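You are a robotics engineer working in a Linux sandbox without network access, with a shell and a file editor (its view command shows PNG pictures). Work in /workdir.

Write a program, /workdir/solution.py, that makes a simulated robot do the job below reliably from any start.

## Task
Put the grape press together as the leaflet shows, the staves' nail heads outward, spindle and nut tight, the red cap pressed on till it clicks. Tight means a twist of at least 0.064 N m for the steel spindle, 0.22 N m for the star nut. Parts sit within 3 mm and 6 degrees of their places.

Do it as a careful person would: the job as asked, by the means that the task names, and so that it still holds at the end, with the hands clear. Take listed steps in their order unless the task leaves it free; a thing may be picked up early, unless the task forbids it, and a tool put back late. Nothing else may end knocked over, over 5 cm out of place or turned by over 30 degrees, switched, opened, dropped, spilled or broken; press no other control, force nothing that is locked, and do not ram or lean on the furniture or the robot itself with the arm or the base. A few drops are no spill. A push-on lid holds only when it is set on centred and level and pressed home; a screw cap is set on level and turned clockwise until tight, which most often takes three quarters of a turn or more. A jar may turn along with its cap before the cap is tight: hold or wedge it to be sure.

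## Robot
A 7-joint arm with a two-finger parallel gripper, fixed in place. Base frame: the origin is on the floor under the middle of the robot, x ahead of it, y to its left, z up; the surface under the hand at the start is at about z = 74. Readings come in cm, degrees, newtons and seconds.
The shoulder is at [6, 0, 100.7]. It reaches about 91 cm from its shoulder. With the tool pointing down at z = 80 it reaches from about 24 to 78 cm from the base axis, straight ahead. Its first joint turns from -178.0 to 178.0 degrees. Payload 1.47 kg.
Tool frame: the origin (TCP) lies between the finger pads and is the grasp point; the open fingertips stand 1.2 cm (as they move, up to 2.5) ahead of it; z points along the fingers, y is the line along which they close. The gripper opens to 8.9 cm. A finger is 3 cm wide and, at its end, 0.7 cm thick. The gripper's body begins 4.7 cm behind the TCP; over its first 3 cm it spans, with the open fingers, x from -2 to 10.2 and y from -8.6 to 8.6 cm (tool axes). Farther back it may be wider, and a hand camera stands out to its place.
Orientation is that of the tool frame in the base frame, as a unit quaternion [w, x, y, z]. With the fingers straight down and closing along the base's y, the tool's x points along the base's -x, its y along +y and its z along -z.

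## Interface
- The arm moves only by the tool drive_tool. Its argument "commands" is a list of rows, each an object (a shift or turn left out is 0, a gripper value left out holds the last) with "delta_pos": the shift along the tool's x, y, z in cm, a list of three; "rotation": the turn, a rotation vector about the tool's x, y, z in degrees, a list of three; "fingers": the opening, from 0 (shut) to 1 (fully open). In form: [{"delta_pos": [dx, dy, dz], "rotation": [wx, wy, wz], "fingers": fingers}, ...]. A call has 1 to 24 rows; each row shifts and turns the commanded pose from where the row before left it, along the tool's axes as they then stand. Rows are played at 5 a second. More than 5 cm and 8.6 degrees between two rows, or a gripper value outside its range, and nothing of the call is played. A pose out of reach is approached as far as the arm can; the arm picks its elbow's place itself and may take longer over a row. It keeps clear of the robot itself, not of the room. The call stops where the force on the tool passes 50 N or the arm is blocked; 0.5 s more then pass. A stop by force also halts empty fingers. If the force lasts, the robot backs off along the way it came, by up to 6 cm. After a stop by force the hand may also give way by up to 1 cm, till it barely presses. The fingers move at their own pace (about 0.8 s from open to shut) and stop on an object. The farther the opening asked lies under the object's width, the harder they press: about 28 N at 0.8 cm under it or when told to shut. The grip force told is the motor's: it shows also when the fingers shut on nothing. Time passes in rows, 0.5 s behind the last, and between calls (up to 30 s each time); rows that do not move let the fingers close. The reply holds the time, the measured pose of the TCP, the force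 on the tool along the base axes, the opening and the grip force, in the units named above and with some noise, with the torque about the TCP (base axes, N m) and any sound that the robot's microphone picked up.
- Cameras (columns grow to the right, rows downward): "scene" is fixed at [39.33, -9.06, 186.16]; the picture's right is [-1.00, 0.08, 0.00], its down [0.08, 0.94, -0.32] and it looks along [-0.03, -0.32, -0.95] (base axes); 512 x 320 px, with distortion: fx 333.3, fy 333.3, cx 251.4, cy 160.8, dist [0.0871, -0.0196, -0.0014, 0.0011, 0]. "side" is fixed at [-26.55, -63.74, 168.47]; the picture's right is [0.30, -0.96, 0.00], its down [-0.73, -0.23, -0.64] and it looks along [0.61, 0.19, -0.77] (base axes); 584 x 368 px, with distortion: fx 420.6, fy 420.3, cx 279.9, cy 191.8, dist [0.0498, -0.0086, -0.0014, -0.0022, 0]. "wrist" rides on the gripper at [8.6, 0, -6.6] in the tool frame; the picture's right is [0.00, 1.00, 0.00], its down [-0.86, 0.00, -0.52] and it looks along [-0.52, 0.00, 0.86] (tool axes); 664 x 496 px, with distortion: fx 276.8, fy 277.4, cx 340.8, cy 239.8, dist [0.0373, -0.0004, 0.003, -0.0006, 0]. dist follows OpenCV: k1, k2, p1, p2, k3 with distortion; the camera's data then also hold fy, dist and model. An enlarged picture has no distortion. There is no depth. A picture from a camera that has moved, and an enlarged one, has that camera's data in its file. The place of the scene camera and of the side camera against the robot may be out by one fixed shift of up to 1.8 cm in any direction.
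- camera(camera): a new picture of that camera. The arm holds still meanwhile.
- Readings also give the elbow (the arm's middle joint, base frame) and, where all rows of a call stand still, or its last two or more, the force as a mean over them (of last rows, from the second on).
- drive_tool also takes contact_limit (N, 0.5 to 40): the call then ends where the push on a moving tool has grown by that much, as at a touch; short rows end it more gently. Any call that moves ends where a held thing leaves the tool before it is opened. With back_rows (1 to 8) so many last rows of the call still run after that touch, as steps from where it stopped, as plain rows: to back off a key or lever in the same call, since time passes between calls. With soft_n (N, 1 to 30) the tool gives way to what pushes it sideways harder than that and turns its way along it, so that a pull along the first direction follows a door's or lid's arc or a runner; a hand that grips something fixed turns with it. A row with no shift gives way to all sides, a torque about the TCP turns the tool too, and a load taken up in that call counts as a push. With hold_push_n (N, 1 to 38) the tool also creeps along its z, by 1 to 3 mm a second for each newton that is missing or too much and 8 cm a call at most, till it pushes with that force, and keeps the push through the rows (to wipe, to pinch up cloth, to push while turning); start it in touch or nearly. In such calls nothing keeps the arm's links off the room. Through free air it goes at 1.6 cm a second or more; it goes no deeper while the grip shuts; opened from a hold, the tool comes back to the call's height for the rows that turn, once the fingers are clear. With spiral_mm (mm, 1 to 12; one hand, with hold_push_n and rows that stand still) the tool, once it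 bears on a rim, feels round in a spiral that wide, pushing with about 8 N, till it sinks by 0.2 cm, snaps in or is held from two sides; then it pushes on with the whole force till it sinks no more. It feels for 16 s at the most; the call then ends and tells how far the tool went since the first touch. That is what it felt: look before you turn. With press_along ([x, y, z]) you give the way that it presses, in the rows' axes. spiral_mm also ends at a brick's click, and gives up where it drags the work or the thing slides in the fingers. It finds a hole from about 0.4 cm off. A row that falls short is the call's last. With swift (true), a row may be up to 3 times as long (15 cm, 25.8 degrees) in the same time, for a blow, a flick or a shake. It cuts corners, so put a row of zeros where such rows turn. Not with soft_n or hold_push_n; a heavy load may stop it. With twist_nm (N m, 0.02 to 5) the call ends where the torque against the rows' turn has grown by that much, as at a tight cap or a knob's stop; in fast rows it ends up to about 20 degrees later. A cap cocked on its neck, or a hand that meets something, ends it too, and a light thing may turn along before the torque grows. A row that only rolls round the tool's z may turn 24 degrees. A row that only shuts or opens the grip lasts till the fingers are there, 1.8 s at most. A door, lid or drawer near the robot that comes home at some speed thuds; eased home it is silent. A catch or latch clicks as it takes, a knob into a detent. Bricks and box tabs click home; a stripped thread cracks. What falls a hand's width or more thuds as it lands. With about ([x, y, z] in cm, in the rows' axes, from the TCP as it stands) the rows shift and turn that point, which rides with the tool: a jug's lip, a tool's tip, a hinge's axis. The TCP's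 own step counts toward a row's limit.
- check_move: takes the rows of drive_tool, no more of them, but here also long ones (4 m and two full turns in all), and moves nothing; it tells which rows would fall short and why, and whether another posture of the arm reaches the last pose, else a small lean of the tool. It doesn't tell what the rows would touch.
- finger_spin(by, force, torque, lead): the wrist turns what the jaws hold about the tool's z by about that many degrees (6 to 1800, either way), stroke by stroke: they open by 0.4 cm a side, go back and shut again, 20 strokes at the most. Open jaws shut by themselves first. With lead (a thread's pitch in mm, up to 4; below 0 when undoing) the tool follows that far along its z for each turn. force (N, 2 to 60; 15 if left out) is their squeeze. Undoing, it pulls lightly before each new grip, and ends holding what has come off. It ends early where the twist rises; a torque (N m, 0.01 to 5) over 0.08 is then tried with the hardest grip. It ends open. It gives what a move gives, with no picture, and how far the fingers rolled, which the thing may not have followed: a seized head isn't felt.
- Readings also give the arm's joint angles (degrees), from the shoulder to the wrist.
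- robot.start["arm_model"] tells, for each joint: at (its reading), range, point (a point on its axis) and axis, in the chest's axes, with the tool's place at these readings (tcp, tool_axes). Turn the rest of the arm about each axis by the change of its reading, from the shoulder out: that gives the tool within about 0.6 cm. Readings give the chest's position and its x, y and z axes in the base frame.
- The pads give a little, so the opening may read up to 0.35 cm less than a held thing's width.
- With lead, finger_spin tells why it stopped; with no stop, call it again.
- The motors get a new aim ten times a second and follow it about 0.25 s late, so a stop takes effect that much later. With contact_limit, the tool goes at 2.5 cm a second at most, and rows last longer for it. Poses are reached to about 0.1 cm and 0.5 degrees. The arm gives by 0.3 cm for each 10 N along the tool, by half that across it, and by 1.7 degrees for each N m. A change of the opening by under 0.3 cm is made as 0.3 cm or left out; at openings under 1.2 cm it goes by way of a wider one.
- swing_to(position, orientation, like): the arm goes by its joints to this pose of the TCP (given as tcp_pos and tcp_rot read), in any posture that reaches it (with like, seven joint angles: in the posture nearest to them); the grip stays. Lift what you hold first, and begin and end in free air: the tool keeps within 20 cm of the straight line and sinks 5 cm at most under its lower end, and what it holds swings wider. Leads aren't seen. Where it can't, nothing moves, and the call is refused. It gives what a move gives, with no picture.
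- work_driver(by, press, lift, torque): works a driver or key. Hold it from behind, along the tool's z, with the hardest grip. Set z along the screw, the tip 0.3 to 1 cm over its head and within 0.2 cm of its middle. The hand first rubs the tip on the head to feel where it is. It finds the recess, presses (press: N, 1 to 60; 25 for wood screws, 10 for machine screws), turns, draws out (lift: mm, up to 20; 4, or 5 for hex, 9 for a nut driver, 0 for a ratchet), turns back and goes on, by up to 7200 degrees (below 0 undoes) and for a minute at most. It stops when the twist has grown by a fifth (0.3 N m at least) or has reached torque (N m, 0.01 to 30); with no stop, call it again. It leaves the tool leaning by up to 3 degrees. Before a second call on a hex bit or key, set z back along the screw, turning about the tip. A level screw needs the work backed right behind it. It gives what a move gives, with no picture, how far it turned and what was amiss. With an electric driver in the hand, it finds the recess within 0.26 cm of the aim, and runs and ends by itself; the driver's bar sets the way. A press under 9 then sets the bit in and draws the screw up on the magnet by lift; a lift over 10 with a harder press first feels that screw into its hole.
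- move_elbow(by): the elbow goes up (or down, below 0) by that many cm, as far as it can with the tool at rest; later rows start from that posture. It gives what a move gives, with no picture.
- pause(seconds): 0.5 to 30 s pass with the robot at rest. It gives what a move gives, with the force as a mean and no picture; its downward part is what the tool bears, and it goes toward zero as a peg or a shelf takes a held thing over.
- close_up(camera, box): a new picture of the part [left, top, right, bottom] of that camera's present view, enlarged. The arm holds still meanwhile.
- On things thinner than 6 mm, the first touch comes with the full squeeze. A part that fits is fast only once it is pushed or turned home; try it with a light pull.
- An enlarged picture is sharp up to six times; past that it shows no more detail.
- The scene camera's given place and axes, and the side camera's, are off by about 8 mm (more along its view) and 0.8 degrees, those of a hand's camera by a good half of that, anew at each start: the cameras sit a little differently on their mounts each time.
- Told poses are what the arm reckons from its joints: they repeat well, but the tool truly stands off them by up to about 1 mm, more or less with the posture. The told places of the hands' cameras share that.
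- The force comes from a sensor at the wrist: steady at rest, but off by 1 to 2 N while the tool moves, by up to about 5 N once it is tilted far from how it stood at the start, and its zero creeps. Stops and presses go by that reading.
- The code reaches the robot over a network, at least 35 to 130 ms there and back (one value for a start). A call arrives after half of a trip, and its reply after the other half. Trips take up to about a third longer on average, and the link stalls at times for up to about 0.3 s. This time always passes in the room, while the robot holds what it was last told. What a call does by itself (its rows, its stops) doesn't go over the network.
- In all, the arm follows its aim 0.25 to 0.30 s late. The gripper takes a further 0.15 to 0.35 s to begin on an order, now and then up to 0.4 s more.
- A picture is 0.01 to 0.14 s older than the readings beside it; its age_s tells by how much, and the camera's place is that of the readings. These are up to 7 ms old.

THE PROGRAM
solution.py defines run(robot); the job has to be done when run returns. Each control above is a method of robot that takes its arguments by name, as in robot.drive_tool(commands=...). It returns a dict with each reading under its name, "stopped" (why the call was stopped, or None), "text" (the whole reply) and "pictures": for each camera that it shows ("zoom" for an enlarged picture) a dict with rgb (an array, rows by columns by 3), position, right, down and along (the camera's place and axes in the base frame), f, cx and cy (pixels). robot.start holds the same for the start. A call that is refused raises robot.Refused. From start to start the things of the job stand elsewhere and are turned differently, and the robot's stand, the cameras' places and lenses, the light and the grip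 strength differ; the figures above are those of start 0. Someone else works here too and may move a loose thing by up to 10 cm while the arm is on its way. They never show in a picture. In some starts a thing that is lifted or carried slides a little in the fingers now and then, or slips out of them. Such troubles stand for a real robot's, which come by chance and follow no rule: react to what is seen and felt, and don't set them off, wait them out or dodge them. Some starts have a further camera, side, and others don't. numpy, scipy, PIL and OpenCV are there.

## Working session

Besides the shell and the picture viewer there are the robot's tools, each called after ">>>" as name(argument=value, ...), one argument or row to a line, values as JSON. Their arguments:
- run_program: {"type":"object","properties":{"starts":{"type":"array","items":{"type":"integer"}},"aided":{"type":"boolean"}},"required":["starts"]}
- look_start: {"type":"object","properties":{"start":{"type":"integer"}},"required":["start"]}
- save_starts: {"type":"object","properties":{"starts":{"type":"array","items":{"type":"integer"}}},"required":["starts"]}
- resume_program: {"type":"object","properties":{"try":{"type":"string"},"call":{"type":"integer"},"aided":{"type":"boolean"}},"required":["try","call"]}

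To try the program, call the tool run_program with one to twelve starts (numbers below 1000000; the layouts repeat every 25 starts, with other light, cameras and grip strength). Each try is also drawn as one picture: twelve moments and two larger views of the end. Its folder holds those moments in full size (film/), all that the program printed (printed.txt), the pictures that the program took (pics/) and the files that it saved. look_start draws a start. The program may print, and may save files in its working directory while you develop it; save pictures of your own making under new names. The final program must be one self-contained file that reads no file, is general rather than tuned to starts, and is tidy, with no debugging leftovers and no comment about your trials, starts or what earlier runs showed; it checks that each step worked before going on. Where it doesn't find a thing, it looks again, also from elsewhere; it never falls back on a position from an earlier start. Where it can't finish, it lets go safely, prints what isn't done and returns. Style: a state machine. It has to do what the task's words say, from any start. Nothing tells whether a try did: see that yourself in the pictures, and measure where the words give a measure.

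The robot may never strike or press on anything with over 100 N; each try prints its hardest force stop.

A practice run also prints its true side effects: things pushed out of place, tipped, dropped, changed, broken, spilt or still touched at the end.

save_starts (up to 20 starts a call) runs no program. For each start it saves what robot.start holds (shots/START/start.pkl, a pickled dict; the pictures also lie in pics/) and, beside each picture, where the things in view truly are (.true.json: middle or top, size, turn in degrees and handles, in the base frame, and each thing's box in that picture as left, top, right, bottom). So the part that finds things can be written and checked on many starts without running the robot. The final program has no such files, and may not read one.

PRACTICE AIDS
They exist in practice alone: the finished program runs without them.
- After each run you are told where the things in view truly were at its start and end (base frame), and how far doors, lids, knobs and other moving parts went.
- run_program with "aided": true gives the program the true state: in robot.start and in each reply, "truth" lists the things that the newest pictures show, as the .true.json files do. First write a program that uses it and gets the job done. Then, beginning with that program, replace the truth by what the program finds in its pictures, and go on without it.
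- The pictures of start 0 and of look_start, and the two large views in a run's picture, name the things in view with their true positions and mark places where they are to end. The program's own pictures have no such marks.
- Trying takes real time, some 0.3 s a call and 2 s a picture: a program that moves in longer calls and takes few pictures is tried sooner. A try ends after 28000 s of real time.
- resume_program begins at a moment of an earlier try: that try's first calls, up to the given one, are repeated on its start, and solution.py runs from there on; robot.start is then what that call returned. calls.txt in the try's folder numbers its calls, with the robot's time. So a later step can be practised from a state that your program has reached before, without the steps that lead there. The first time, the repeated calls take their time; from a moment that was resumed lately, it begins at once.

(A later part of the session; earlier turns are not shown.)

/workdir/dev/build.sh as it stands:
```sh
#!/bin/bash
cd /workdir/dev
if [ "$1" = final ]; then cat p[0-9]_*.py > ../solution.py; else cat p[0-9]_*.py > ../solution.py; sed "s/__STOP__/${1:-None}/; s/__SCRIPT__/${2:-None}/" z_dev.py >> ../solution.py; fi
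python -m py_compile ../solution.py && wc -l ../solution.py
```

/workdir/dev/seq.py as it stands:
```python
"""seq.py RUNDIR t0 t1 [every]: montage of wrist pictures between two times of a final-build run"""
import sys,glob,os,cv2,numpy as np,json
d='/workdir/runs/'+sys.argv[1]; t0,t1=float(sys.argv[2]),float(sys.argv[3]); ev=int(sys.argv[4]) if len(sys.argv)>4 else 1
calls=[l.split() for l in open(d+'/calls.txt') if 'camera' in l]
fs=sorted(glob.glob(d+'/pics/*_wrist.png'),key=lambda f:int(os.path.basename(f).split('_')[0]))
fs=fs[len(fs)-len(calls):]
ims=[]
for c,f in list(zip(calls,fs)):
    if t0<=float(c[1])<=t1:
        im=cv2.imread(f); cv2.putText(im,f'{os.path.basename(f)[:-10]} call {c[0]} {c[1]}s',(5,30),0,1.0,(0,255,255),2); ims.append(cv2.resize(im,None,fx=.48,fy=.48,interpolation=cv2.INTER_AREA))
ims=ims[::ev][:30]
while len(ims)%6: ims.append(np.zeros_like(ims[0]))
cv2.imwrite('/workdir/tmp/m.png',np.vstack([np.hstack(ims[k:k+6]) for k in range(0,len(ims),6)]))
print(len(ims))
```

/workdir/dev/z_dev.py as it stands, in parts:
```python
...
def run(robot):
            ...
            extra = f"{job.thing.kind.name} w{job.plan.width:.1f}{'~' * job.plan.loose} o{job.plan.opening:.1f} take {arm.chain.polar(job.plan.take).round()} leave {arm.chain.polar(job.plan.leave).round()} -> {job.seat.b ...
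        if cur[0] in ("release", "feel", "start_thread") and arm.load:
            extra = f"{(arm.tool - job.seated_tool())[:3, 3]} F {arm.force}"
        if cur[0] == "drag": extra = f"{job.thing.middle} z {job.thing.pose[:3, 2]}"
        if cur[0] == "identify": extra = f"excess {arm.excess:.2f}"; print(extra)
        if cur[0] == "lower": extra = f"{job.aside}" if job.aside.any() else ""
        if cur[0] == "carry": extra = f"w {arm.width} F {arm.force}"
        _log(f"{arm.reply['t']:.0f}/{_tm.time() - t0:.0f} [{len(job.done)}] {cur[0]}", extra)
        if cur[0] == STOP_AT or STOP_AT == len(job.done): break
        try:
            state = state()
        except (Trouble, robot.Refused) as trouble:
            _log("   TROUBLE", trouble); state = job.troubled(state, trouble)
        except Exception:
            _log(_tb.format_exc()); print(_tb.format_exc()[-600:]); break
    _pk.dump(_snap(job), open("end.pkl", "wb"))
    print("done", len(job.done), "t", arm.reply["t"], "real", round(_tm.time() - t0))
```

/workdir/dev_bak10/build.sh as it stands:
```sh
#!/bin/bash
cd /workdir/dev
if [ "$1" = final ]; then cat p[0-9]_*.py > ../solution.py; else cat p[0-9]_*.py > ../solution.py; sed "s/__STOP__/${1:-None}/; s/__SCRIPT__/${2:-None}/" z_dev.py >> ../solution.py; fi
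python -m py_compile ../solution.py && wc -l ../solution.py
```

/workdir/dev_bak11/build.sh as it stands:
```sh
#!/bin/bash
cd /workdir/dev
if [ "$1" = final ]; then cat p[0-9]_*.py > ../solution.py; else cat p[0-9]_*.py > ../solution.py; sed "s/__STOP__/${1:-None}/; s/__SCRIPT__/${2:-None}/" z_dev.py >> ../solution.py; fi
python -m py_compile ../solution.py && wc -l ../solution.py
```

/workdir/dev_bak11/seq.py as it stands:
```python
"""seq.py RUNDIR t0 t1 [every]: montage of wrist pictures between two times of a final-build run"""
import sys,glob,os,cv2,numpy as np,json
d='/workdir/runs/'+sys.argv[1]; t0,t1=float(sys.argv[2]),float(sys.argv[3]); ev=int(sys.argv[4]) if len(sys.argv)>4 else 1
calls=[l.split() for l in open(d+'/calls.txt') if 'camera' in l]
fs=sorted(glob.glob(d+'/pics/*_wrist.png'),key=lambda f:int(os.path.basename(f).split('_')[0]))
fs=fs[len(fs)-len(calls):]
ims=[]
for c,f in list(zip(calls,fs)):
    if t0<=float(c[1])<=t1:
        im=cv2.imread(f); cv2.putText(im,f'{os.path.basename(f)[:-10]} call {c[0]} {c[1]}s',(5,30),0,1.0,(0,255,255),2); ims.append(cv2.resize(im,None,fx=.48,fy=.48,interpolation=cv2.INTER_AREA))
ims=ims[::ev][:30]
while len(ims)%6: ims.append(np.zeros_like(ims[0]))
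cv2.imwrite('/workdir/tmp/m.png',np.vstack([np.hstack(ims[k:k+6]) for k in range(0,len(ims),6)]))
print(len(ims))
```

View /workdir/tmp/m.png

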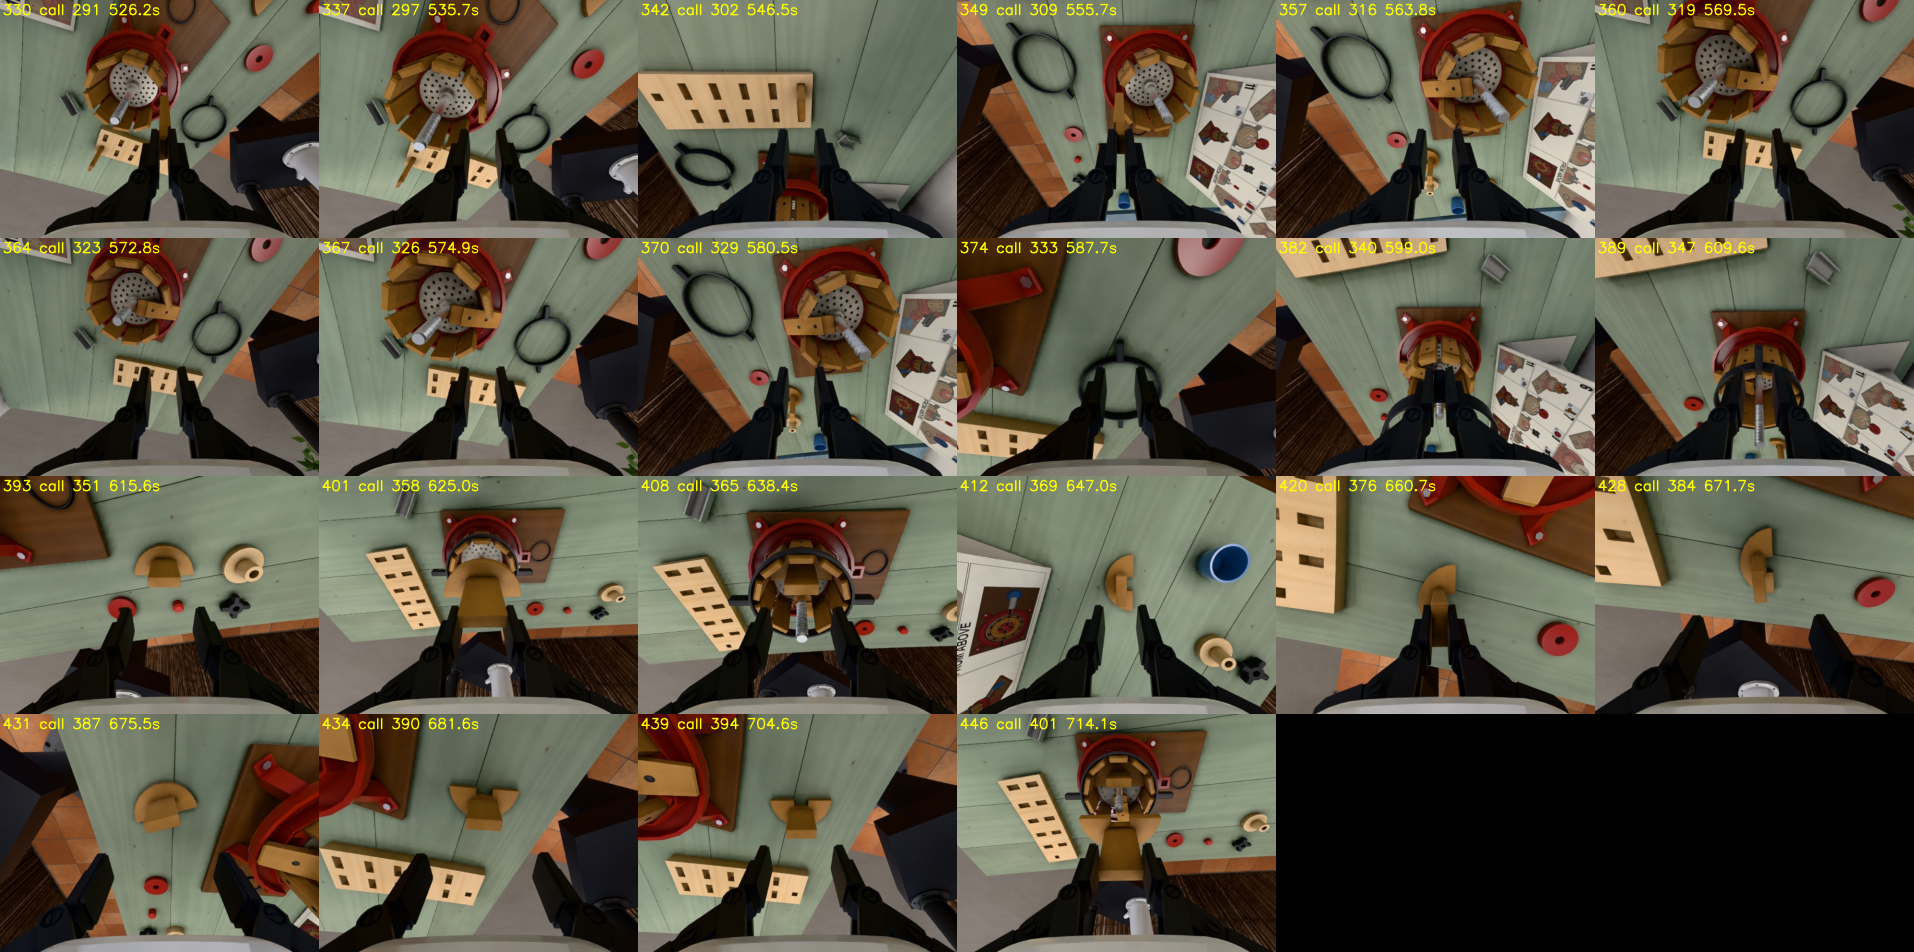

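```bash
cd /workdir && python dev/seq.py 050_start343 600 1150; cat dev/p3_view.py
```

```text
30
# ---------------------------------------------------------------- pictures and edge fitting

MOUNT = pose((8.64, 0, -6.64), np.array([[0, -0.8557, -0.5175], [1, 0, 0], [0, -0.5175, 0.8557]]))


def fill(points, mesh, eye, shape):
    """A mask of the mesh's triangles that face the eye, its corners being at the given pixels (NaN: out of sight)."""
    mask = np.zeros(shape, np.uint8)
    facing = (((eye - mesh.V[mesh.F[:, 0]]) * mesh.N).sum(1) > 0) & ~np.isnan(points[mesh.F, 0]).any(1)
    for corners in np.round(np.clip(points[mesh.F[facing]], -4000, 4000) * 16).astype(np.int32):
        cv2.fillConvexPoly(mask, corners, 1, shift=4)
    return mask


class View:
    """A wrist picture with its lens, the tool's pose and the camera's pose."""

    def __init__(self, pic, tcp, mount=MOUNT, opening=8.9):
        self.rgb = pic["rgb"]
        self.soft = cv2.GaussianBlur(np.sqrt(self.rgb.astype(np.float32) + 8) * 16, (0, 0), 0.9)
        self.h, self.w = self.rgb.shape[:2]
        self.f = np.array([pic["f"], pic.get("fy", pic["f"])], float)
        self.c = np.array([pic["cx"], pic["cy"]], float)
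        self.dist = np.array(pic.get("dist", np.zeros(5)), float)
        axes = np.array([pic["right"], pic["down"], pic["along"]], float).T
        self.tool = pose(tcp, Rotation.from_matrix(axes @ MOUNT[:3, :3].T).as_matrix())
        self.cam, self.hand, self.colours = self.tool @ mount, hand_mesh(opening), None

    def pixels(self, Q):
        """Pixel places of points given in the camera's axes."""
        xy = Q[..., :2] / np.maximum(Q[..., 2:], 1e-3)
        k1, k2, p1, p2, _ = self.dist
        x, y = np.clip(xy[..., 0], -3, 3), np.clip(xy[..., 1], -3, 3)
        r2 = x * x + y * y
        g = 1 + k1 * r2 + k2 * np.minimum(r2, 2) ** 2
        xd = x * g + 2 * p1 * x * y + p2 * (r2 + 2 * x * x)
        yd = y * g + 2 * p2 * x * y + p1 * (r2 + 2 * y * y)
        return np.stack([xd, yd], -1) * self.f + self.c

    def project(self, P):
        return self.pixels(apply(inv(self.cam), P))

    def inside(self, uv, margin=2):
        return ((uv >= margin) & (uv <= np.array([self.w, self.h]) - 1 - margin)).all(-1)

    def on_level(self, uv, z):
        """Where the rays through pixels meet the level z."""
        K = np.array([[self.f[0], 0, self.c[0]], [0, self.f[1], self.c[1]], [0, 0, 1]])
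        xy = cv2.undistortPoints(np.array(uv, float).reshape(-1, 1, 2), K, self.dist)[:, 0]
        d = np.c_[xy, np.ones(len(xy))] @ self.cam[:3, :3].T
        return self.cam[:3, 3] + d * ((z - self.cam[2, 3]) / np.minimum(d[:, 2:], -1e-3))

    def silhouette(self, mesh, T):
        Q = apply(inv(self.cam) @ T, mesh.V)
        points = np.where(Q[:, 2:] > 0.5, self.pixels(Q), np.nan)
        return fill(points, mesh, apply(inv(T), self.cam[:3, 3]), (self.h, self.w))

    def sample(self, image, uv):
        uv = uv.astype(np.float32)
        return cv2.remap(image, uv[..., 0], uv[..., 1], cv2.INTER_LINEAR, borderMode=cv2.BORDER_REPLICATE)


class Trace:
    """Points along the visible edges of a mesh in one view, and where the picture shows those edges."""

    def __init__(self, view, mesh, T, covers=(), most=500):
        """T is the mesh's pose in the camera's axes; covers are (mesh, pose) pairs in the same axes."""
        self.view, self.mesh, self.T = view, mesh, T
        eye = inv(T)[:3, 3]
        E = mesh.edges(eye)
        ends = apply(T, mesh.V[E])
        px = view.pixels(ends)
        length = np.linalg.norm(px[:, 1] - px[:, 0], axis=1) * (ends[..., 2].min(1) > 1)
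        count = np.ceil(length / max(5.0, length.sum() / (2 * most)) - 0.25).astype(int)
        k = np.repeat(np.arange(len(E)), count)
        t = ((np.arange(len(k)) - np.repeat(np.cumsum(count) - count, count) + 0.5) / count[k])[:, None]
        P = mesh.V[E[k, 0]] * (1 - t) + mesh.V[E[k, 1]] * t
        Q = apply(T, P)
        ok = view.inside(view.pixels(Q), 4)
        ok[ok] = ~mesh.hides(eye, P[ok])
        for other, U in covers:
            ok[ok] = ~other.hides(inv(U)[:3, 3], apply(inv(U), Q[ok]))
        self.P, self.uv = P[ok], view.pixels(Q[ok])
        self.along = unit(px[k[ok], 1] - px[k[ok], 0])
        self.across = self.along[:, ::-1] * (1, -1)
        self.scale = view.f[0] / np.median(Q[ok, 2]) if ok.any() else 1.0

    def search(self, reach):
        """Finds a clear edge within `reach` cm across each point. A long reach trusts the outline most."""
        coarse = reach > 0.3
        self.reach = max(2.5, reach * self.scale)
        n = int(np.ceil(self.reach)) + 2
        self.found, self.weight = self.uv.copy(), np.zeros(len(self.uv))
        if not len(self.uv):
            return self
        steps = np.arange(-n, n + 1)
        line = self.uv[:, None] + steps[None, :, None] * self.across[:, None]
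        tone = sum(self.view.sample(self.view.soft, line + s * self.along[:, None]) for s in (-1.5, 0, 1.5)) / 3
        g = np.linalg.norm(tone[:, 2:] - tone[:, :-2], axis=2) / 2
        left, mid, right = g[:, :-2], g[:, 1:-1], g[:, 2:]
        offset = steps[2:-2] + 0.5 * (right - left) / np.maximum(2 * mid - left - right, 1e-6)
        peak = (mid > left) & (mid >= right) & (mid > 1.6)
        strength = np.minimum(mid, 25) if coarse else np.sqrt(np.minimum(mid, 14))
        merit = peak * strength * np.exp((-1 if coarse else -2) * np.clip(offset / self.reach, -3, 3) ** 2)
        rows, best = np.arange(len(merit)), merit.argmax(1)
        hit = merit[rows, best] > 0
        self.found = self.uv + np.where(hit, offset[rows, best], 0)[:, None] * self.across
        self.weight = hit * np.minimum(mid[rows, best] / 8, 1)
        if coarse:
            view = self.view
            mask = fill(view.pixels(apply(self.T, self.mesh.V)), self.mesh, inv(self.T)[:3, 3], (view.h, view.w))
            inner = view.sample(mask, self.uv[:, None] + self.across[:, None] * np.array([[-3], [3]])).min(1) > 0
            self.weight[inner] *= 0.1
        return self

    def errors(self, T):
        return ((self.view.pixels(apply(T, self.P)) - self.found) * self.across).sum(1)

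    def matching(self, T):
        """Which of the points lie on an edge of the picture when the mesh has this pose."""
        return (np.abs(self.errors(T)) < max(1.2, 0.04 * self.scale)) & (self.weight > 0)

    def share(self, T):
        return float(self.matching(T).sum() / max(len(self.P), 25))


def fit_edges(sigma, scene, reaches, most=500):
    """Fits parameters, zero at first and spread by sigma, so that meshes match the pictures' edges.

    scene(x) lists (view, mesh, pose in the camera's axes, covers). Returns x and the share of
    matching edge points for each entry.
    """
    sigma = np.asarray(sigma, float)
    x, free = np.zeros(len(sigma)), np.nonzero(sigma)[0]
    for reach in reaches:
        traces = [Trace(*entry, most=most).search(reach) for entry in scene(x)]
        weight = np.concatenate([t.weight for t in traces])
        width = np.concatenate([np.full(len(t.weight), max(0.6, t.reach / (2 if reach > 0.3 else 3))) for t in traces])

        def errors(y):
            return np.concatenate([t.errors(entry[2]) for t, entry in zip(traces, scene(y))])

        e = errors(x)
        J = np.stack([(errors(x + 1e-3 * (np.arange(len(x)) == i)) - e) / 1e-3 for i in free], 1)
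        step = np.zeros(len(free))
        for _ in range(5):
            w = 0.15 * weight / (1 + ((e + J @ step) / width) ** 2) ** 2 / width ** 2
            H = J.T @ (J * w[:, None]) + np.diag(sigma[free] ** -2.0)
            step = -np.linalg.solve(H, J.T @ (w * e) + x[free] / sigma[free] ** 2)
        x[free] += step
    return x, [t.share(entry[2]) for t, entry in zip(traces, scene(x))]
```

View /workdir/tmp/m.png

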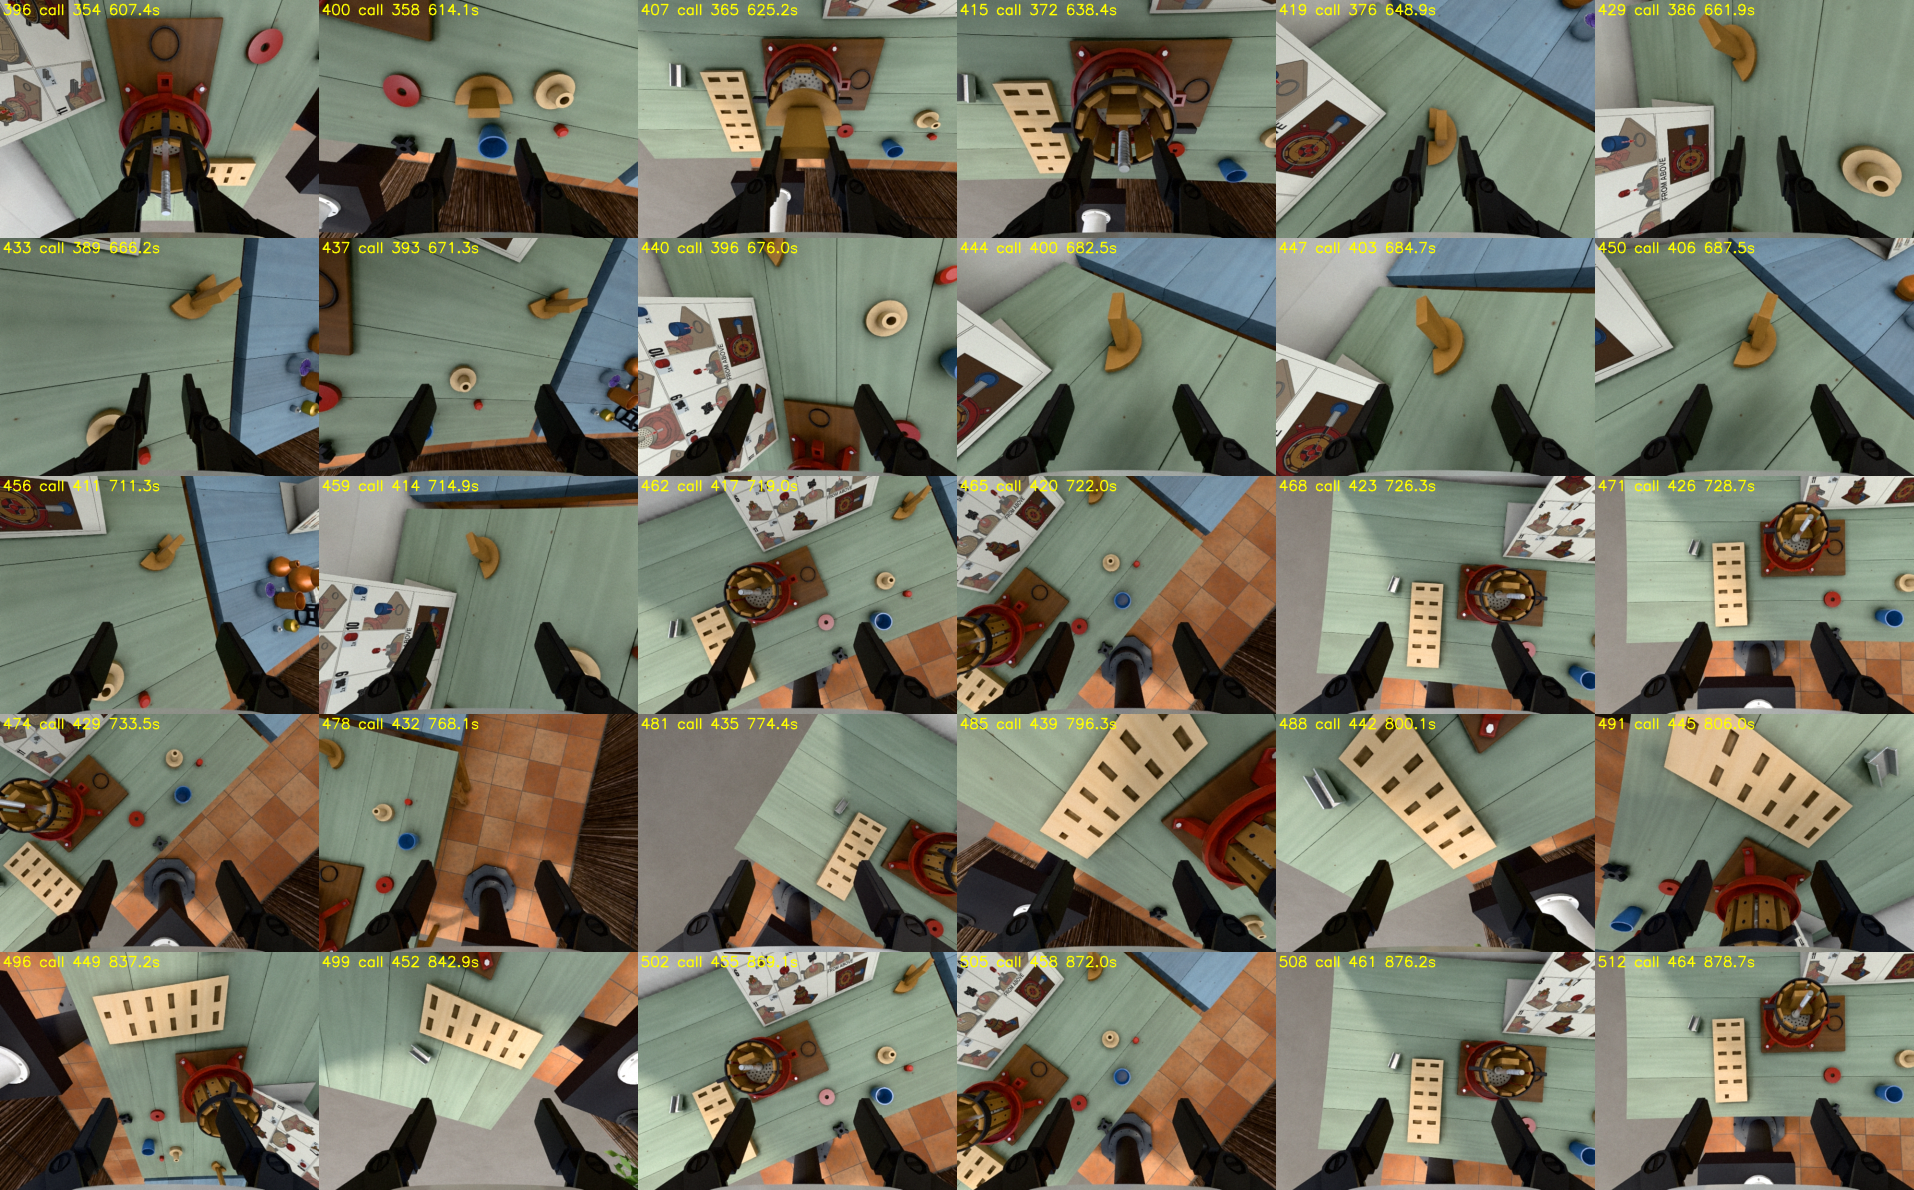

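```bash
cd /workdir && cat dev/p4_search.py | sed -n 1,140p; ls runs/050_start345/pics | sed -n 1,6p; cat runs/050_start345/pics/357_wrist.json 2>/dev/null; awk '$2>645 && $2<663' runs/050_start343/calls.txt; cat dev/dv.py; cat dev/lg.py
```

```text
# ---------------------------------------------------------------- finding things by colour and outline

MARKS = np.array([(9, 0, 8), (-9, 0, 8), (0, 9, 8), (0, -9, 8), (0, 0, 0)])
WIDE = (0.7, 0.5, 0.35, 0.25, 0.15, 0.1)
FINE = (0.25, 0.15, 0.1, 0.07)


def ramp(x, a, b):
    return np.clip((x - a) / (b - a), 0, 1)


def log_colours(view):
    return np.log(cv2.GaussianBlur(view.rgb.astype(np.float32), (0, 0), 1.0) + 8)


def table_tone(views):
    """The table's colour under this light: the greenest large part of the pictures."""
    L = np.vstack([log_colours(view)[20:300:2, ::2].reshape(-1, 3) for view in views])
    green = L @ (-0.5, 1, -0.5)
    return np.median(L[green > np.percentile(green, 65)], 0).astype(np.float32)


def classify(view, tone):
    """How much each pixel looks like each material, and which pixels the hand leaves free."""
    r, g, b = np.moveaxis(log_colours(view) - tone, 2, 0)
    u, v, light = r - g, b - g, (r + g + b) / 3
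    warm, cool = u - 0.1, v - 0.12
    green = ramp(u + v, 0.15, 0.07) * ramp(u, 0.2, 0.1) * ramp(u, -0.28, -0.16) * ramp(light, -1.3, -0.9)
    neutral = ramp(np.hypot(warm, cool), 0.26, 0.16) * ramp(u + v, 0.07, 0.15)
    wood = ramp(u, 0.08, 0.16) * ramp(u, 1.0, 0.75) * ramp(-cool - 0.55 * warm, 0.0, 0.1)
    oak = ramp(np.abs(u - 0.335 + 0.16 * v) / (0.02 + 0.06 * np.abs(v)), 1.35, 0.85) * ramp(v, -0.2, -0.32)
    dark = ramp(light, -0.45, -0.85) * ramp(np.hypot(warm, cool), 0.6, 0.4) * (1 - 0.6 * green)
    free = 1 - cv2.dilate(view.silhouette(view.hand, view.tool), np.ones((7, 7), np.uint8))
    view.colours = {
        "table": green, "grey": neutral * ramp(light, -1.3, -0.9), "white": neutral * ramp(light, -0.15, 0.15),
        "paper": neutral * ramp(light, -0.45, -0.15), "wood": wood, "oak": oak,
        "red": np.maximum(ramp(warm, 0.06, 0.2) * ramp(-cool - 0.55 * warm, 0.03, -0.05), ramp(u, 0.8, 1.0)),
        "black": np.maximum(dark, neutral * ramp(light, -0.15, -0.45)),
        "blue": ramp(cool - warm, 0.2, 0.4) * ramp(v, 0.15, 0.3), "free": free.astype(np.float32)}
    return view


def plane_grid(middle, half, scale, z):
    steps = np.arange(-half, half + 1) / scale
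    x, y = np.meshgrid(middle[0] + steps, middle[1] + steps)
    return np.dstack([x, y, np.full_like(x, z)])


def table_outline(views):
    """The corners of the green table top, as far as the pictures show it."""
    grid = plane_grid(np.mean([view.cam[:2, 3] for view in views], 0), 80, 1.0, TABLE)
    green = np.max([view.sample(view.colours["table"], uv) * view.inside(uv)
                    for view in views for uv in [view.project(grid)]], 0) > 0.6
    labels, count = ndimage.label(ndimage.binary_opening(green, iterations=2))
    if not count:
        return None
    sizes = ndimage.sum(green, labels, range(1, count + 1))
    keep = np.isin(labels, 1 + np.nonzero(sizes > 0.1 * sizes.max())[0])
    return cv2.convexHull(grid[keep, :2].astype(np.float32))


def find_leaflet(views, pan, bearing):
    """The pose of the leaflet that stands behind the press, from the line where it meets the table."""
    x, y = np.meshgrid(np.arange(-50, 51) / 2, np.arange(-6, 7) / 2)
    paper = (np.abs(x) < 21.5) & (y > 0)
    kernel = (paper / paper.sum() - ~paper / (~paper).sum()).astype(np.float32)
    grid, best = plane_grid((0, 0), 110, 2.0, 0.3)[50:-50], (0.5, None)
    for yaw in range(-60, 61, 2):
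        frame = flat(*pan[:3, 3], bearing - 90) @ flat(15, 20, 0, yaw)
        total, count = np.zeros((2, *grid.shape[:2]), np.float32)
        for view in views:
            uv = view.project(apply(frame, grid))
            seen = view.sample(view.colours["free"], uv) * view.inside(uv)
            total += seen * view.sample(view.colours["paper"] - view.colours["table"], uv)
            count += seen
        score = cv2.filter2D(total / np.maximum(count, 1), -1, kernel, borderType=cv2.BORDER_CONSTANT)
        if score.max() > best[0]:
            best = score.max(), frame @ shift(*grid.reshape(-1, 3)[score.argmax(), :2])
    return best[1]


class Search:
    """Looks for one kind of thing in pictures by matching its silhouette to the pixels of its colour.

    Things in `known`, as (kind, pose), are blanked out; of the pan and the rack, only what shows that colour.
    """

    def __init__(self, kind, views, known=()):
        self.kind, self.views = kind, views
        self.scale = float(np.clip(28 / kind.radius, 1.5, 7))
        self.free = []
        for view in views:
            taken = np.zeros((view.h, view.w), np.uint8)
            for other, T in sorted(known, key=lambda entry: entry[0] in (PAN, RACK)):
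                nearer = taken.copy()
                for _, mesh in other.skins[::-1]:
                    skin = view.silhouette(mesh, T) > nearer
                    nearer |= skin
                    if other not in (PAN, RACK) or view.colours[kind.colour][skin].sum() > 0.4 * skin.sum():
                        taken |= skin
            self.free.append(view.colours["free"] * (cv2.dilate(taken, np.ones((5, 5), np.uint8)) == 0))

    def seeds(self, height):
        """Middles of patches of the thing's colour on a level, strongest first."""
        found = []
        for view, free in zip(self.views, self.free):
            small = cv2.resize(view.colours[self.kind.colour] * free, None, fx=0.25, fy=0.25,
                               interpolation=cv2.INTER_AREA)
            size = 0.1 * min(self.kind.radius, 12) * view.f[0] / (view.cam[2, 3] - height)
            blurred = cv2.GaussianBlur(small, (0, 0), max(size, 0.8))
            rows, cols = np.nonzero((blurred == ndimage.maximum_filter(blurred, 5)) & (blurred > 0.05))
            if len(rows):
                found += zip(blurred[rows, cols], view.on_level(np.c_[cols, rows] * 4 + 1.5, height))
        seeds = []
        for _, p in sorted(found, key=lambda f: -f[0]):
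            if all(np.linalg.norm(p - q) > 0.5 * self.kind.radius + 0.5 for q in seeds):
                seeds.append(p)
        return seeds

    def best_views(self, middle):
        """The three pictures, with their free pixels, that show a place best."""
        patch = plane_grid(middle, 4, 4 / self.kind.radius, middle[2])

        def merit(pair):
            uv = pair[0].project(patch)
            shown = (pair[0].sample(pair[1], uv) * pair[0].inside(uv)).mean()
            return shown ** 2 / np.linalg.norm(pair[0].cam[:3, 3] - middle)

        return sorted(zip(self.views, self.free), key=merit)[-3:]

    def match(self, poses, window):
        """For poses with a common middle: the score of each at its best level shift, and the shifted pose."""
        middle, scale = apply(poses[0], self.kind.centre), self.scale
        half, slack = int((1.5 * self.kind.radius + 1) * scale), int(window * scale)
        grid = plane_grid(middle, half + slack, scale, middle[2])
        band = cv2.getStructuringElement(cv2.MORPH_ELLIPSE, (11, 11))
        gain, seen = np.zeros((2, len(poses), 2 * slack + 1, 2 * slack + 1), np.float32)
        for view, free in self.best_views(middle):
            uv, eye = view.project(grid), view.cam[:3, 3]
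            visible = view.sample(free, uv) * view.inside(uv)
000_scene.json
000_scene.png
000_side.json
000_side.png
000_wrist.json
000_wrist.png
{"position": [38.13, 47.9, 104.96], "right": [0.8248, 0.5655, 0.0027], "down": [0.4827, -0.7067, 0.5173], "along": [0.2944, -0.4254, -0.8558], "f": 276.8, "cx": 340.8, "cy": 239.8, "fy": 277.4, "dist": [0.0373, -0.0004, 0.003, -0.0006, 0], "model": "radial", "age_s": 0.089}374 647.3 s drive_tool
375 648.9 s drive_tool
376 648.9 s camera
377 650.0 s drive_tool
378 652.1 s drive_tool
379 653.5 s drive_tool
380 654.9 s drive_tool
381 656.7 s drive_tool
382 657.9 s drive_tool
383 659.1 s drive_tool
384 661.1 s drive_tool
385 661.9 s drive_tool
386 661.9 s camera
import sys,pickle,os
D='/workdir/dev/'
for _f in sorted(os.listdir(D)):
    if _f[0]=='p' and _f[1].isdigit() and _f.endswith('.py'): exec(compile(open(D+_f).read(),D+_f,'exec'))
from mont import mont
np.set_printoptions(precision=3,suppress=True,linewidth=200)
def load(run,mount=MOUNT):
    S=pickle.load(open(f'/workdir/runs/{run}/shots.pkl','rb'))
    V=[View(s[1],s[2],mount) for s in S]
    if run.startswith('020'):
        st=pickle.load(open(f'/workdir/shots/{run[9:]}/start.pkl','rb')); off=Rotation.from_quat(np.roll(st['tcp_rot'],-1)).as_matrix().T@(np.array(st['pictures']['wrist']['position'])-st['tcp_pos'])
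        V=[View(s[1],np.array(s[1]['position'])-v.tool[:3,:3]@off,mount) for s,v in zip(S,V)]
    for v,s in zip(V,S): v.name=s[0]
    return V
def overlay(v,items,k=1,crop=None,covers=()):
    im=cv2.resize(v.rgb,None,fx=k,fy=k,interpolation=cv2.INTER_CUBIC)
    for mesh,T in items:
        t=Trace(v,mesh,inv(v.cam)@T,covers,most=1500)
        for u,a in zip(t.uv,t.along):
            p=(u+0.5)*k-0.5
            cv2.line(im,tuple(np.int32((p-a*k*0.7)*16)),tuple(np.int32((p+a*k*0.7)*16)),(0,255,255),1,cv2.LINE_AA,4)
    return im
def fit_shape(build,par,free,groups,mount_sigma=0,reaches=(.4,.3,.2,.12,.08,.05,.04,.04),verbose=True,psig=(1,1,0,0,0,5)):
    """groups: list of dict(views, T, name); build(name,par)->Mesh"""
    from scipy.optimize import least_squares
    ng=len(groups); x=np.zeros(len(free)+6*ng+6)
    sig=np.r_[[0.3]*len(free),np.concatenate([g.get('sig',psig) for g in groups]),np.ones(6)*mount_sigma]
    fr=np.nonzero(sig)[0]
    def state(x):
        p=dict(par); p.update({k:par[k]+x[i] for i,k in enumerate(free)})
        out=[];cache={}
        for gi,g in enumerate(groups):
            if g['name'] not in cache: cache[g['name']]=build(g['name'],p)
            m=cache[g['name']]; T=g['T']@nudge(x[len(free)+6*gi:])
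            for v in g['views']: out.append((v,m,inv(v.cam@nudge(x[-6:]))@T))
        return p,out
    for reach in reaches:
        tr=[Trace(*e,most=800).search(reach) for e in state(x)[1]]
        def err(x):
            o=[]
            for t,(v,m,T) in zip(tr,state(x)[1]):
                t.P=m.V[t.E[:,0]]*(1-t.t)+m.V[t.E[:,1]]*t.t; o.append(t.errors(T))
            return np.concatenate(o)
        e=err(x); J=np.stack([(err(x+1e-3*(np.arange(len(x))==i))-e)/1e-3 for i in fr],1)
        wt=np.concatenate([t.weight for t in tr]); wd=np.concatenate([np.full(len(t.weight),max(.8,t.reach/3)) for t in tr]); st=np.zeros(len(fr))
        for _ in range(6):
            w=.15*wt/(1+((e+J@st)/wd)**2)**2/wd**2
            H=J.T@(J*w[:,None])+np.diag(sig[fr]**-2.); st=-np.linalg.solve(H,J.T@(w*e)+x[fr]/sig[fr]**2)
        x[fr]+=st
    sp=np.zeros(len(x)); sp[fr]=np.sqrt(np.diag(np.linalg.inv(H)))
    e=err(x); p=state(x)[0]
    if verbose:
        print('inl',np.mean((abs(e)<1.2)&(wt>0)),'med',np.median(abs(e[wt>0])))
        print({k:(round(float(p[k]),3),round(float(sp[i]),3)) for i,k in enumerate(free)})
    Ts=[g['T']@nudge(x[len(free)+6*gi:]) for gi,g in enumerate(groups)]
    if verbose:
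        for T in Ts: print(T[:3,3],round(yaw_of(T),2),round(tilt_of(T),2))
        if mount_sigma: print('mount',x[-6:],sp[-6:])
    return p,Ts,x[-6:]
def ortho(v,T,x0,x1,y0,y1,res=40,grid=1):
    xs=np.arange(x0,x1,1/res); ys=np.arange(y1,y0,-1/res)
    P=np.dstack([*np.meshgrid(xs,ys),np.zeros((len(ys),len(xs)))])
    im=v.sample(v.rgb,v.project(apply(T,P))).copy()
    if grid:
        for x in np.arange(np.ceil(x0),x1,grid):
            for y in np.arange(np.ceil(y0),y1,grid):
                cv2.circle(im,(int((x-x0)*res),int((y1-y)*res)),2 if (x==0 or y==0) else 1,(0,255,255) if x%5 or y%5 else (255,255,0),-1)
    return im
def tri(obs):
    A=np.zeros((3,3));b=np.zeros(3)
    for v,uv in obs:
        d=unit(v.on_level([uv],0)[0]-v.cam[:3,3]); Pm=np.eye(3)-np.outer(d,d); A+=Pm;b+=Pm@v.cam[:3,3]
    p=np.linalg.solve(A,b); return p,[np.round(v.project(p)-uv,1) for v,uv in obs]
import json
def truth(s):
    th=json.load(open(f'/workdir/shots/{s}/pics/000_scene.true.json'))['things']; o={}
    for t in th: o.setdefault(t['name'],[]).append(flat(*t['centre'][:2],74,t['yaw']))
    return o
import glob
KINDS={k.name:k for k in (PAN,RACK,STAND,SPINDLE,GRID,STAVE,HOOP,BOARD,PLATE,NUT,CAP,CUP,SPOUT)}
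def rundir(s,k=-1):
    return '/workdir/runs/'+s if isinstance(s,str) else sorted(glob.glob(f'/workdir/runs/*_start{s}'))[k]
def metas(s,k=-1):
    out={}
    with open(rundir(s,k)+'/meta.pkl','rb') as f:
        while True:
            try: m=pickle.load(f); out[m['n']]=m
            except EOFError: return out
def view_of(m,mount=None,tone=None):
    R=m['tool'][:3,:3]@MOUNT[:3,:3]; f,c,d=m['lens']
    v=View(dict(rgb=cv2.imdecode(m['png'],1),f=f[0],fy=f[1],cx=c[0],cy=c[1],dist=d,right=R[:,0],down=R[:,1],along=R[:,2]),m['tool'][:3,3],m['mount'] if mount is None else mount,m['width'])
    tone=m['tone'] if tone is None else tone
    return classify(v,tone) if tone is not None else v
class FakeBot:
    Refused=ValueError
    def __init__(s,d): s.start=pickle.load(open(d+'/start.pkl','rb'))
def job_of(s,m=None,k=-1):
    d=rundir(s,k); job=Job(FakeBot(d)); m=m or pickle.load(open(d+'/end.pkl','rb')); w=job.world; ths=[w.pan,w.leaflet,w.rack,w.stand,*w.parts]
    for t,(l,b) in zip(ths,m['things']): t.local,t.base=l,None if b is None else ths[b]
    w.outline=m['outline']; job.arm.mount=m['mount']; job.eyes.tone=m['tone']; job.arm.load=m['load'] and (KINDS[m['load'][0]],m['load'][1])
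    job.thing=None if m['thing'] is None else ths[m['thing']]; job.done=[w.parts[i] for i in m['done']]
    if 'tool' in m: job.arm.tool=job.arm.aim=m['tool']; job.arm.width=m['width']
    if w.pan.local is not None: job.steps=leaflet_steps(w)
    return job
def crop(v,items,p,size=240,k=4):
    return cv2.getRectSubPix(overlay(v,items,k),(size,size),tuple(map(float,v.project(p)*k)))
RATED=[]; _l0=leaders
def leaders(kind,rated,count):
    if isinstance(rated,list): RATED[:]=[rated]
    return _l0(kind,rated,count)
def top(kind,n=3):
    R=RATED[0]
    return [([m for m,X in R if X is T][0],T) for T in _l0(kind,R,n)]
import sys,re,glob
s=sys.argv[1]; d='/workdir/runs/'+s if '_' in s else sorted(glob.glob(f'/workdir/runs/*_start{s}'))[-1]
a,b=(float(x) for x in sys.argv[2].split('-')) if len(sys.argv)>2 else (0,1e9)
out=[];t=0
for l in open(d+'/log.txt'):
    l=re.sub(r'\s+',' ',l.strip()).replace('[ ','[').replace(' ]',']').replace('-0. ','0 ').replace('0. ','0 ').replace('-0.]','0]').replace('0.]','0]').replace('0.','.').replace(', ',' ')
    l=re.sub(r'stopped in row \d+: ','',l); l=re.sub(r'the force on the tool changed.*?\[','TOUCH [',l); l=re.sub(r'the torque grew.*?\[','TWIST [',l); l=re.sub(r'(\d)\. ',r'\1 ',l)
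    m=re.match(r'(\d+)/\d+ \[(\d+)\] (\w+)(.*)',l)
    if m:
        t=int(m[1])
        if a<=t<=b and m[3] not in('choose','prepare'): out.append(('\n%d[%s] '%(t,m[2]) if m[3] in('approach','find','examine','recover','carry','check','feel') else ' | ')+m[3].upper()+m[4])
    elif a<=t<=b:
        if l.startswith('pic') and '-v' not in sys.argv: l='#'+l.split()[1]
        out.append('; '+l.replace('fit ',''))
print(''.join(out))
```

```bash
cd /workdir/dev && sed -i 's/if cur\[0\] == STOP_AT or STOP_AT == len(job.done): break/if cur[0] == STOP_AT or STOP_AT == len(job.done) or (isinstance(STOP_AT, int) and arm.reply["t"] > 60 * STOP_AT): break/' z_dev.py && ./build.sh 15
```

```text
2558 ../solution.py
```

>>> run_program(
  starts=[341,343,345,329],
)

```text
start 341: the program ran to its end; ended at 684 s after 392 calls; force stops 0; side effects: none; picture: runs/051_start341/film.png
truly, at the start (base frame, cm): press pan middle [66.0, -0.5, 78.3], turned -89.0 degrees; oak stave middle [44.7, 27.8, 79.2], turned -87.0 degrees; oak stave middle [49.7, 28.1, 79.2], turned -87.0 degrees; oak stave middle [54.7, 28.4, 79.2], turned -87.0 degrees; oak stave middle [59.7, 28.7, 79.2], turned -87.0 degrees; oak stave middle [64.6, 29.0, 79.2], turned -87.0 degrees; oak stave middle [45.0, 22.8, 79.2], turned -87.0 degrees; oak stave middle [50.0, 23.1, 79.2], turned -87.0 degrees; oak stave middle [55.0, 23.4, 79.2], turned -87.0 degrees; oak stave middle [60.0, 23.7, 79.2], turned -87.0 degrees; oak stave middle [64.9, 24.0, 79.2], turned -87.0 degrees; drain grid middle [67.3, -23.0, 75.7], turned -174.0 degrees; iron hoop middle [43.3, 6.2, 74.7], turned -86.0 degrees; pressing board middle [54.9, -30.0, 78.0], turned -73.0 degrees; pressing board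 middle [65.8, -39.5, 78.0], turned 8.0 degrees; thrust plate middle [48.6, -9.4, 74.5], turned -108.0 degrees
truly, at the end (base frame, cm): press pan middle [66.0, -0.5, 78.3], turned -89.0 degrees; oak stave middle [70.6, 7.9, 85.4], turned 127.0 degrees; oak stave middle [67.7, 9.9, 85.4], turned 163.0 degrees; oak stave middle [64.1, 9.8, 85.4], turned -161.0 degrees; oak stave middle [61.2, 7.7, 85.4], turned -125.0 degrees; oak stave middle [60.1, 4.3, 85.4], turned -89.0 degrees; oak stave middle [71.8, 4.5, 85.4], turned 91.0 degrees; oak stave middle [70.7, 1.0, 85.4], turned 55.0 degrees; oak stave middle [67.9, -1.1, 85.4], turned 19.0 degrees; oak stave middle [64.2, -1.1, 85.4], turned -17.0 degrees; oak stave middle [61.3, 0.9, 85.4], turned -53.0 degrees; drain grid middle [66.0, 4.4, 82.7], turned -142.0 degrees; iron hoop middle [66.0, 4.5, 88.9], turned -89.0 degrees; pressing board middle [68.7, 4.5, 86.6], turned -89.0 degrees; pressing board middle [63.4, 4.3, 86.6], turned 91.0 degrees; thrust plate middle [48.6, -9.4, 74.5], turned -108.0 degrees
excess -0.02
done 15 t 683.5 real 669

start 343: the program ran to its end; ended at 765 s after 439 calls; force stops 0; side effects: none; picture: runs/051_start343/film.png
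truly, at the start (base frame, cm): press pan middle [65.5, -16.0, 78.3], turned -89.0 degrees; oak stave middle [45.3, 12.1, 79.2], turned -88.0 degrees; oak stave middle [50.3, 12.2, 79.2], turned -88.0 degrees; oak stave middle [55.3, 12.4, 79.2], turned -88.0 degrees; oak stave middle [60.3, 12.6, 79.2], turned -88.0 degrees; oak stave middle [65.3, 12.7, 79.2], turned -88.0 degrees; oak stave middle [45.5, 7.1, 79.2], turned -88.0 degrees; oak stave middle [50.5, 7.2, 79.2], turned -88.0 degrees; oak stave middle [55.5, 7.4, 79.2], turned -88.0 degrees; oak stave middle [60.5, 7.6, 79.2], turned -88.0 degrees; oak stave middle [65.5, 7.7, 79.2], turned -88.0 degrees; drain grid middle [63.4, -45.8, 75.7], turned 2.0 degrees; iron hoop middle [42.8, -9.7, 74.7], turned -85.0 degrees; pressing board middle [50.6, -39.8, 78.0], turned -76.0 degrees; pressing board middle [68.4, -60.9, 78.0], turned 128.0 degrees; thrust plate middle [47.3, -26.5, 74.5], turned -32.0 degrees
truly, at the end (base frame, cm): press pan middle [65.5, -16.0, 78.3], turned -89.0 degrees; oak stave middle [70.2, -14.4, 85.4], turned 54.0 degrees; oak stave middle [67.3, -16.5, 85.4], turned 18.0 degrees; oak stave middle [63.8, -16.6, 85.4], turned -17.0 degrees; oak stave middle [60.8, -14.5, 85.4], turned -54.0 degrees; oak stave middle [59.6, -11.1, 85.4], turned -89.0 degrees; oak stave middle [71.3, -11.0, 85.4], turned 91.0 degrees; oak stave middle [70.1, -7.6, 85.4], turned 127.0 degrees; oak stave middle [67.2, -5.6, 85.4], turned 163.0 degrees; oak stave middle [63.6, -5.6, 85.4], turned -162.0 degrees; oak stave middle [60.7, -7.7, 85.4], turned -125.0 degrees; drain grid middle [65.4, -11.0, 82.7], turned 14.0 degrees; iron hoop middle [65.5, -11.0, 88.9], turned -90.0 degrees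; pressing board middle [68.2, -11.0, 86.6], turned -90.0 degrees; pressing board middle [62.7, -11.1, 86.6], turned 91.0 degrees; thrust plate middle [47.3, -26.5, 74.5], turned -32.0 degrees
excess 0.04
Trouble in 'carry': it slipped out of the fingers
done 15 t 764.9 real 756

start 345: the program ran to its end; ended at 721 s after 402 calls; force stops 0; side effects: none; picture: runs/051_start345/film.png
truly, at the start (base frame, cm): press pan middle [49.8, 42.0, 78.3], turned -50.0 degrees; oak stave middle [14.4, 50.6, 79.2], turned -41.0 degrees; oak stave middle [17.7, 54.4, 79.2], turned -41.0 degrees; oak stave middle [21.0, 58.2, 79.2], turned -41.0 degrees; oak stave middle [24.2, 61.9, 79.2], turned -41.0 degrees; oak stave middle [27.5, 65.7, 79.2], turned -41.0 degrees; oak stave middle [18.2, 47.3, 79.2], turned -41.0 degrees; oak stave middle [21.5, 51.1, 79.2], turned -41.0 degrees; oak stave middle [24.7, 54.9, 79.2], turned -41.0 degrees; oak stave middle [28.0, 58.7, 79.2], turned -41.0 degrees; oak stave middle [31.3, 62.5, 79.2], turned -41.0 degrees; drain grid middle [71.0, 27.5, 75.7], turned -58.0 degrees; iron hoop middle [27.6, 32.1, 74.7], turned 160.0 degrees; pressing board middle [56.6, 16.7, 78.0], turned -56.0 degrees; pressing board middle [82.1, 17.5, 78.0], turned -22.0 degrees; thrust plate middle [43.2, 18.0, 74.5], turned 155.0 degrees
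truly, at the end (base frame, cm): press pan middle [49.8, 42.0, 78.3], turned -50.0 degrees; oak stave middle [48.1, 51.4, 85.4], turned 166.0 degrees; oak stave middle [44.4, 51.1, 85.4], turned -158.0 degrees; oak stave middle [41.7, 48.8, 85.4], turned -122.0 degrees; oak stave middle [40.8, 45.3, 85.4], turned -86.0 degrees; oak stave middle [42.2, 41.9, 85.4], turned -50.0 degrees; oak stave middle [51.1, 49.5, 85.4], turned 130.0 degrees; oak stave middle [52.4, 46.2, 85.4], turned 94.0 degrees; oak stave middle [51.6, 42.7, 85.4], turned 58.0 degrees; oak stave middle [48.8, 40.4, 85.4], turned 22.0 degrees; oak stave middle [45.3, 40.1, 85.4], turned -14.0 degrees; drain grid middle [46.6, 45.7, 82.7], turned -48.0 degrees; iron hoop middle [46.7, 45.7, 88.9], turned -50.0 degrees; pressing board middle [48.7, 47.5, 86.6], turned -49.0 degrees; pressing board middle [44.5, 44.0, 86.6], turned 130.0 degrees; thrust plate middle [43.2, 18.0, 74.5], turned 155.0 degrees
excess 0.02
done 15 t 720.6 real 699

start 329: the program ran to its end; ended at 735 s after 410 calls; force stops 0; side effects: none; picture: runs/051_start329/film.png
truly, at the start (base frame, cm): press pan middle [57.5, 6.4, 78.3], turned -94.0 degrees; oak stave middle [47.0, 41.0, 79.2], turned -80.0 degrees; oak stave middle [51.9, 41.9, 79.2], turned -80.0 degrees; oak stave middle [56.8, 42.8, 79.2], turned -80.0 degrees; oak stave middle [61.7, 43.7, 79.2], turned -80.0 degrees; oak stave middle [66.7, 44.6, 79.2], turned -80.0 degrees; oak stave middle [47.9, 36.1, 79.2], turned -80.0 degrees; oak stave middle [52.8, 37.0, 79.2], turned -80.0 degrees; oak stave middle [57.7, 37.9, 79.2], turned -80.0 degrees; oak stave middle [62.6, 38.8, 79.2], turned -80.0 degrees; oak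 stave middle [67.6, 39.7, 79.2], turned -80.0 degrees; drain grid middle [67.6, -23.6, 75.7], turned -87.0 degrees; iron hoop middle [38.2, 17.5, 74.7], turned -86.0 degrees; pressing board middle [54.7, -19.2, 78.0], turned -157.0 degrees; pressing board middle [56.0, -32.8, 78.0], turned -123.0 degrees; thrust plate middle [39.7, -1.6, 74.5], turned -75.0 degrees
truly, at the end (base frame, cm): press pan middle [57.5, 6.4, 78.3], turned -94.0 degrees; oak stave middle [62.8, 14.5, 85.4], turned 122.0 degrees; oak stave middle [60.0, 16.7, 85.4], turned 158.0 degrees; oak stave middle [56.4, 17.0, 85.4], turned -166.0 degrees; oak stave middle [53.4, 15.0, 85.4], turned -130.0 degrees; oak stave middle [52.1, 11.7, 85.4], turned -93.0 degrees; oak stave middle [63.7, 10.9, 85.4], turned 86.0 degrees; oak stave middle [62.3, 7.7, 85.4], turned 50.0 degrees; oak stave middle [59.3, 5.7, 85.4], turned 14.0 degrees; oak stave middle [55.7, 5.9, 85.4], turned -22.0 degrees; oak stave middle [52.9, 8.2, 85.4], turned -58.0 degrees; drain grid middle [57.9, 11.3, 82.7], turned -41.0 degrees; iron hoop middle [57.9, 11.3, 88.9], turned -94.0 degrees; pressing board middle [60.6, 11.2, 86.6], turned -94.0 degrees; pressing board middle [55.2, 11.4, 86.6], turned 86.0 degrees; thrust plate middle [39.7, -1.6, 74.5], turned -75.0 degrees
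excess 0.01
done 15 t 734.5 real 740
```

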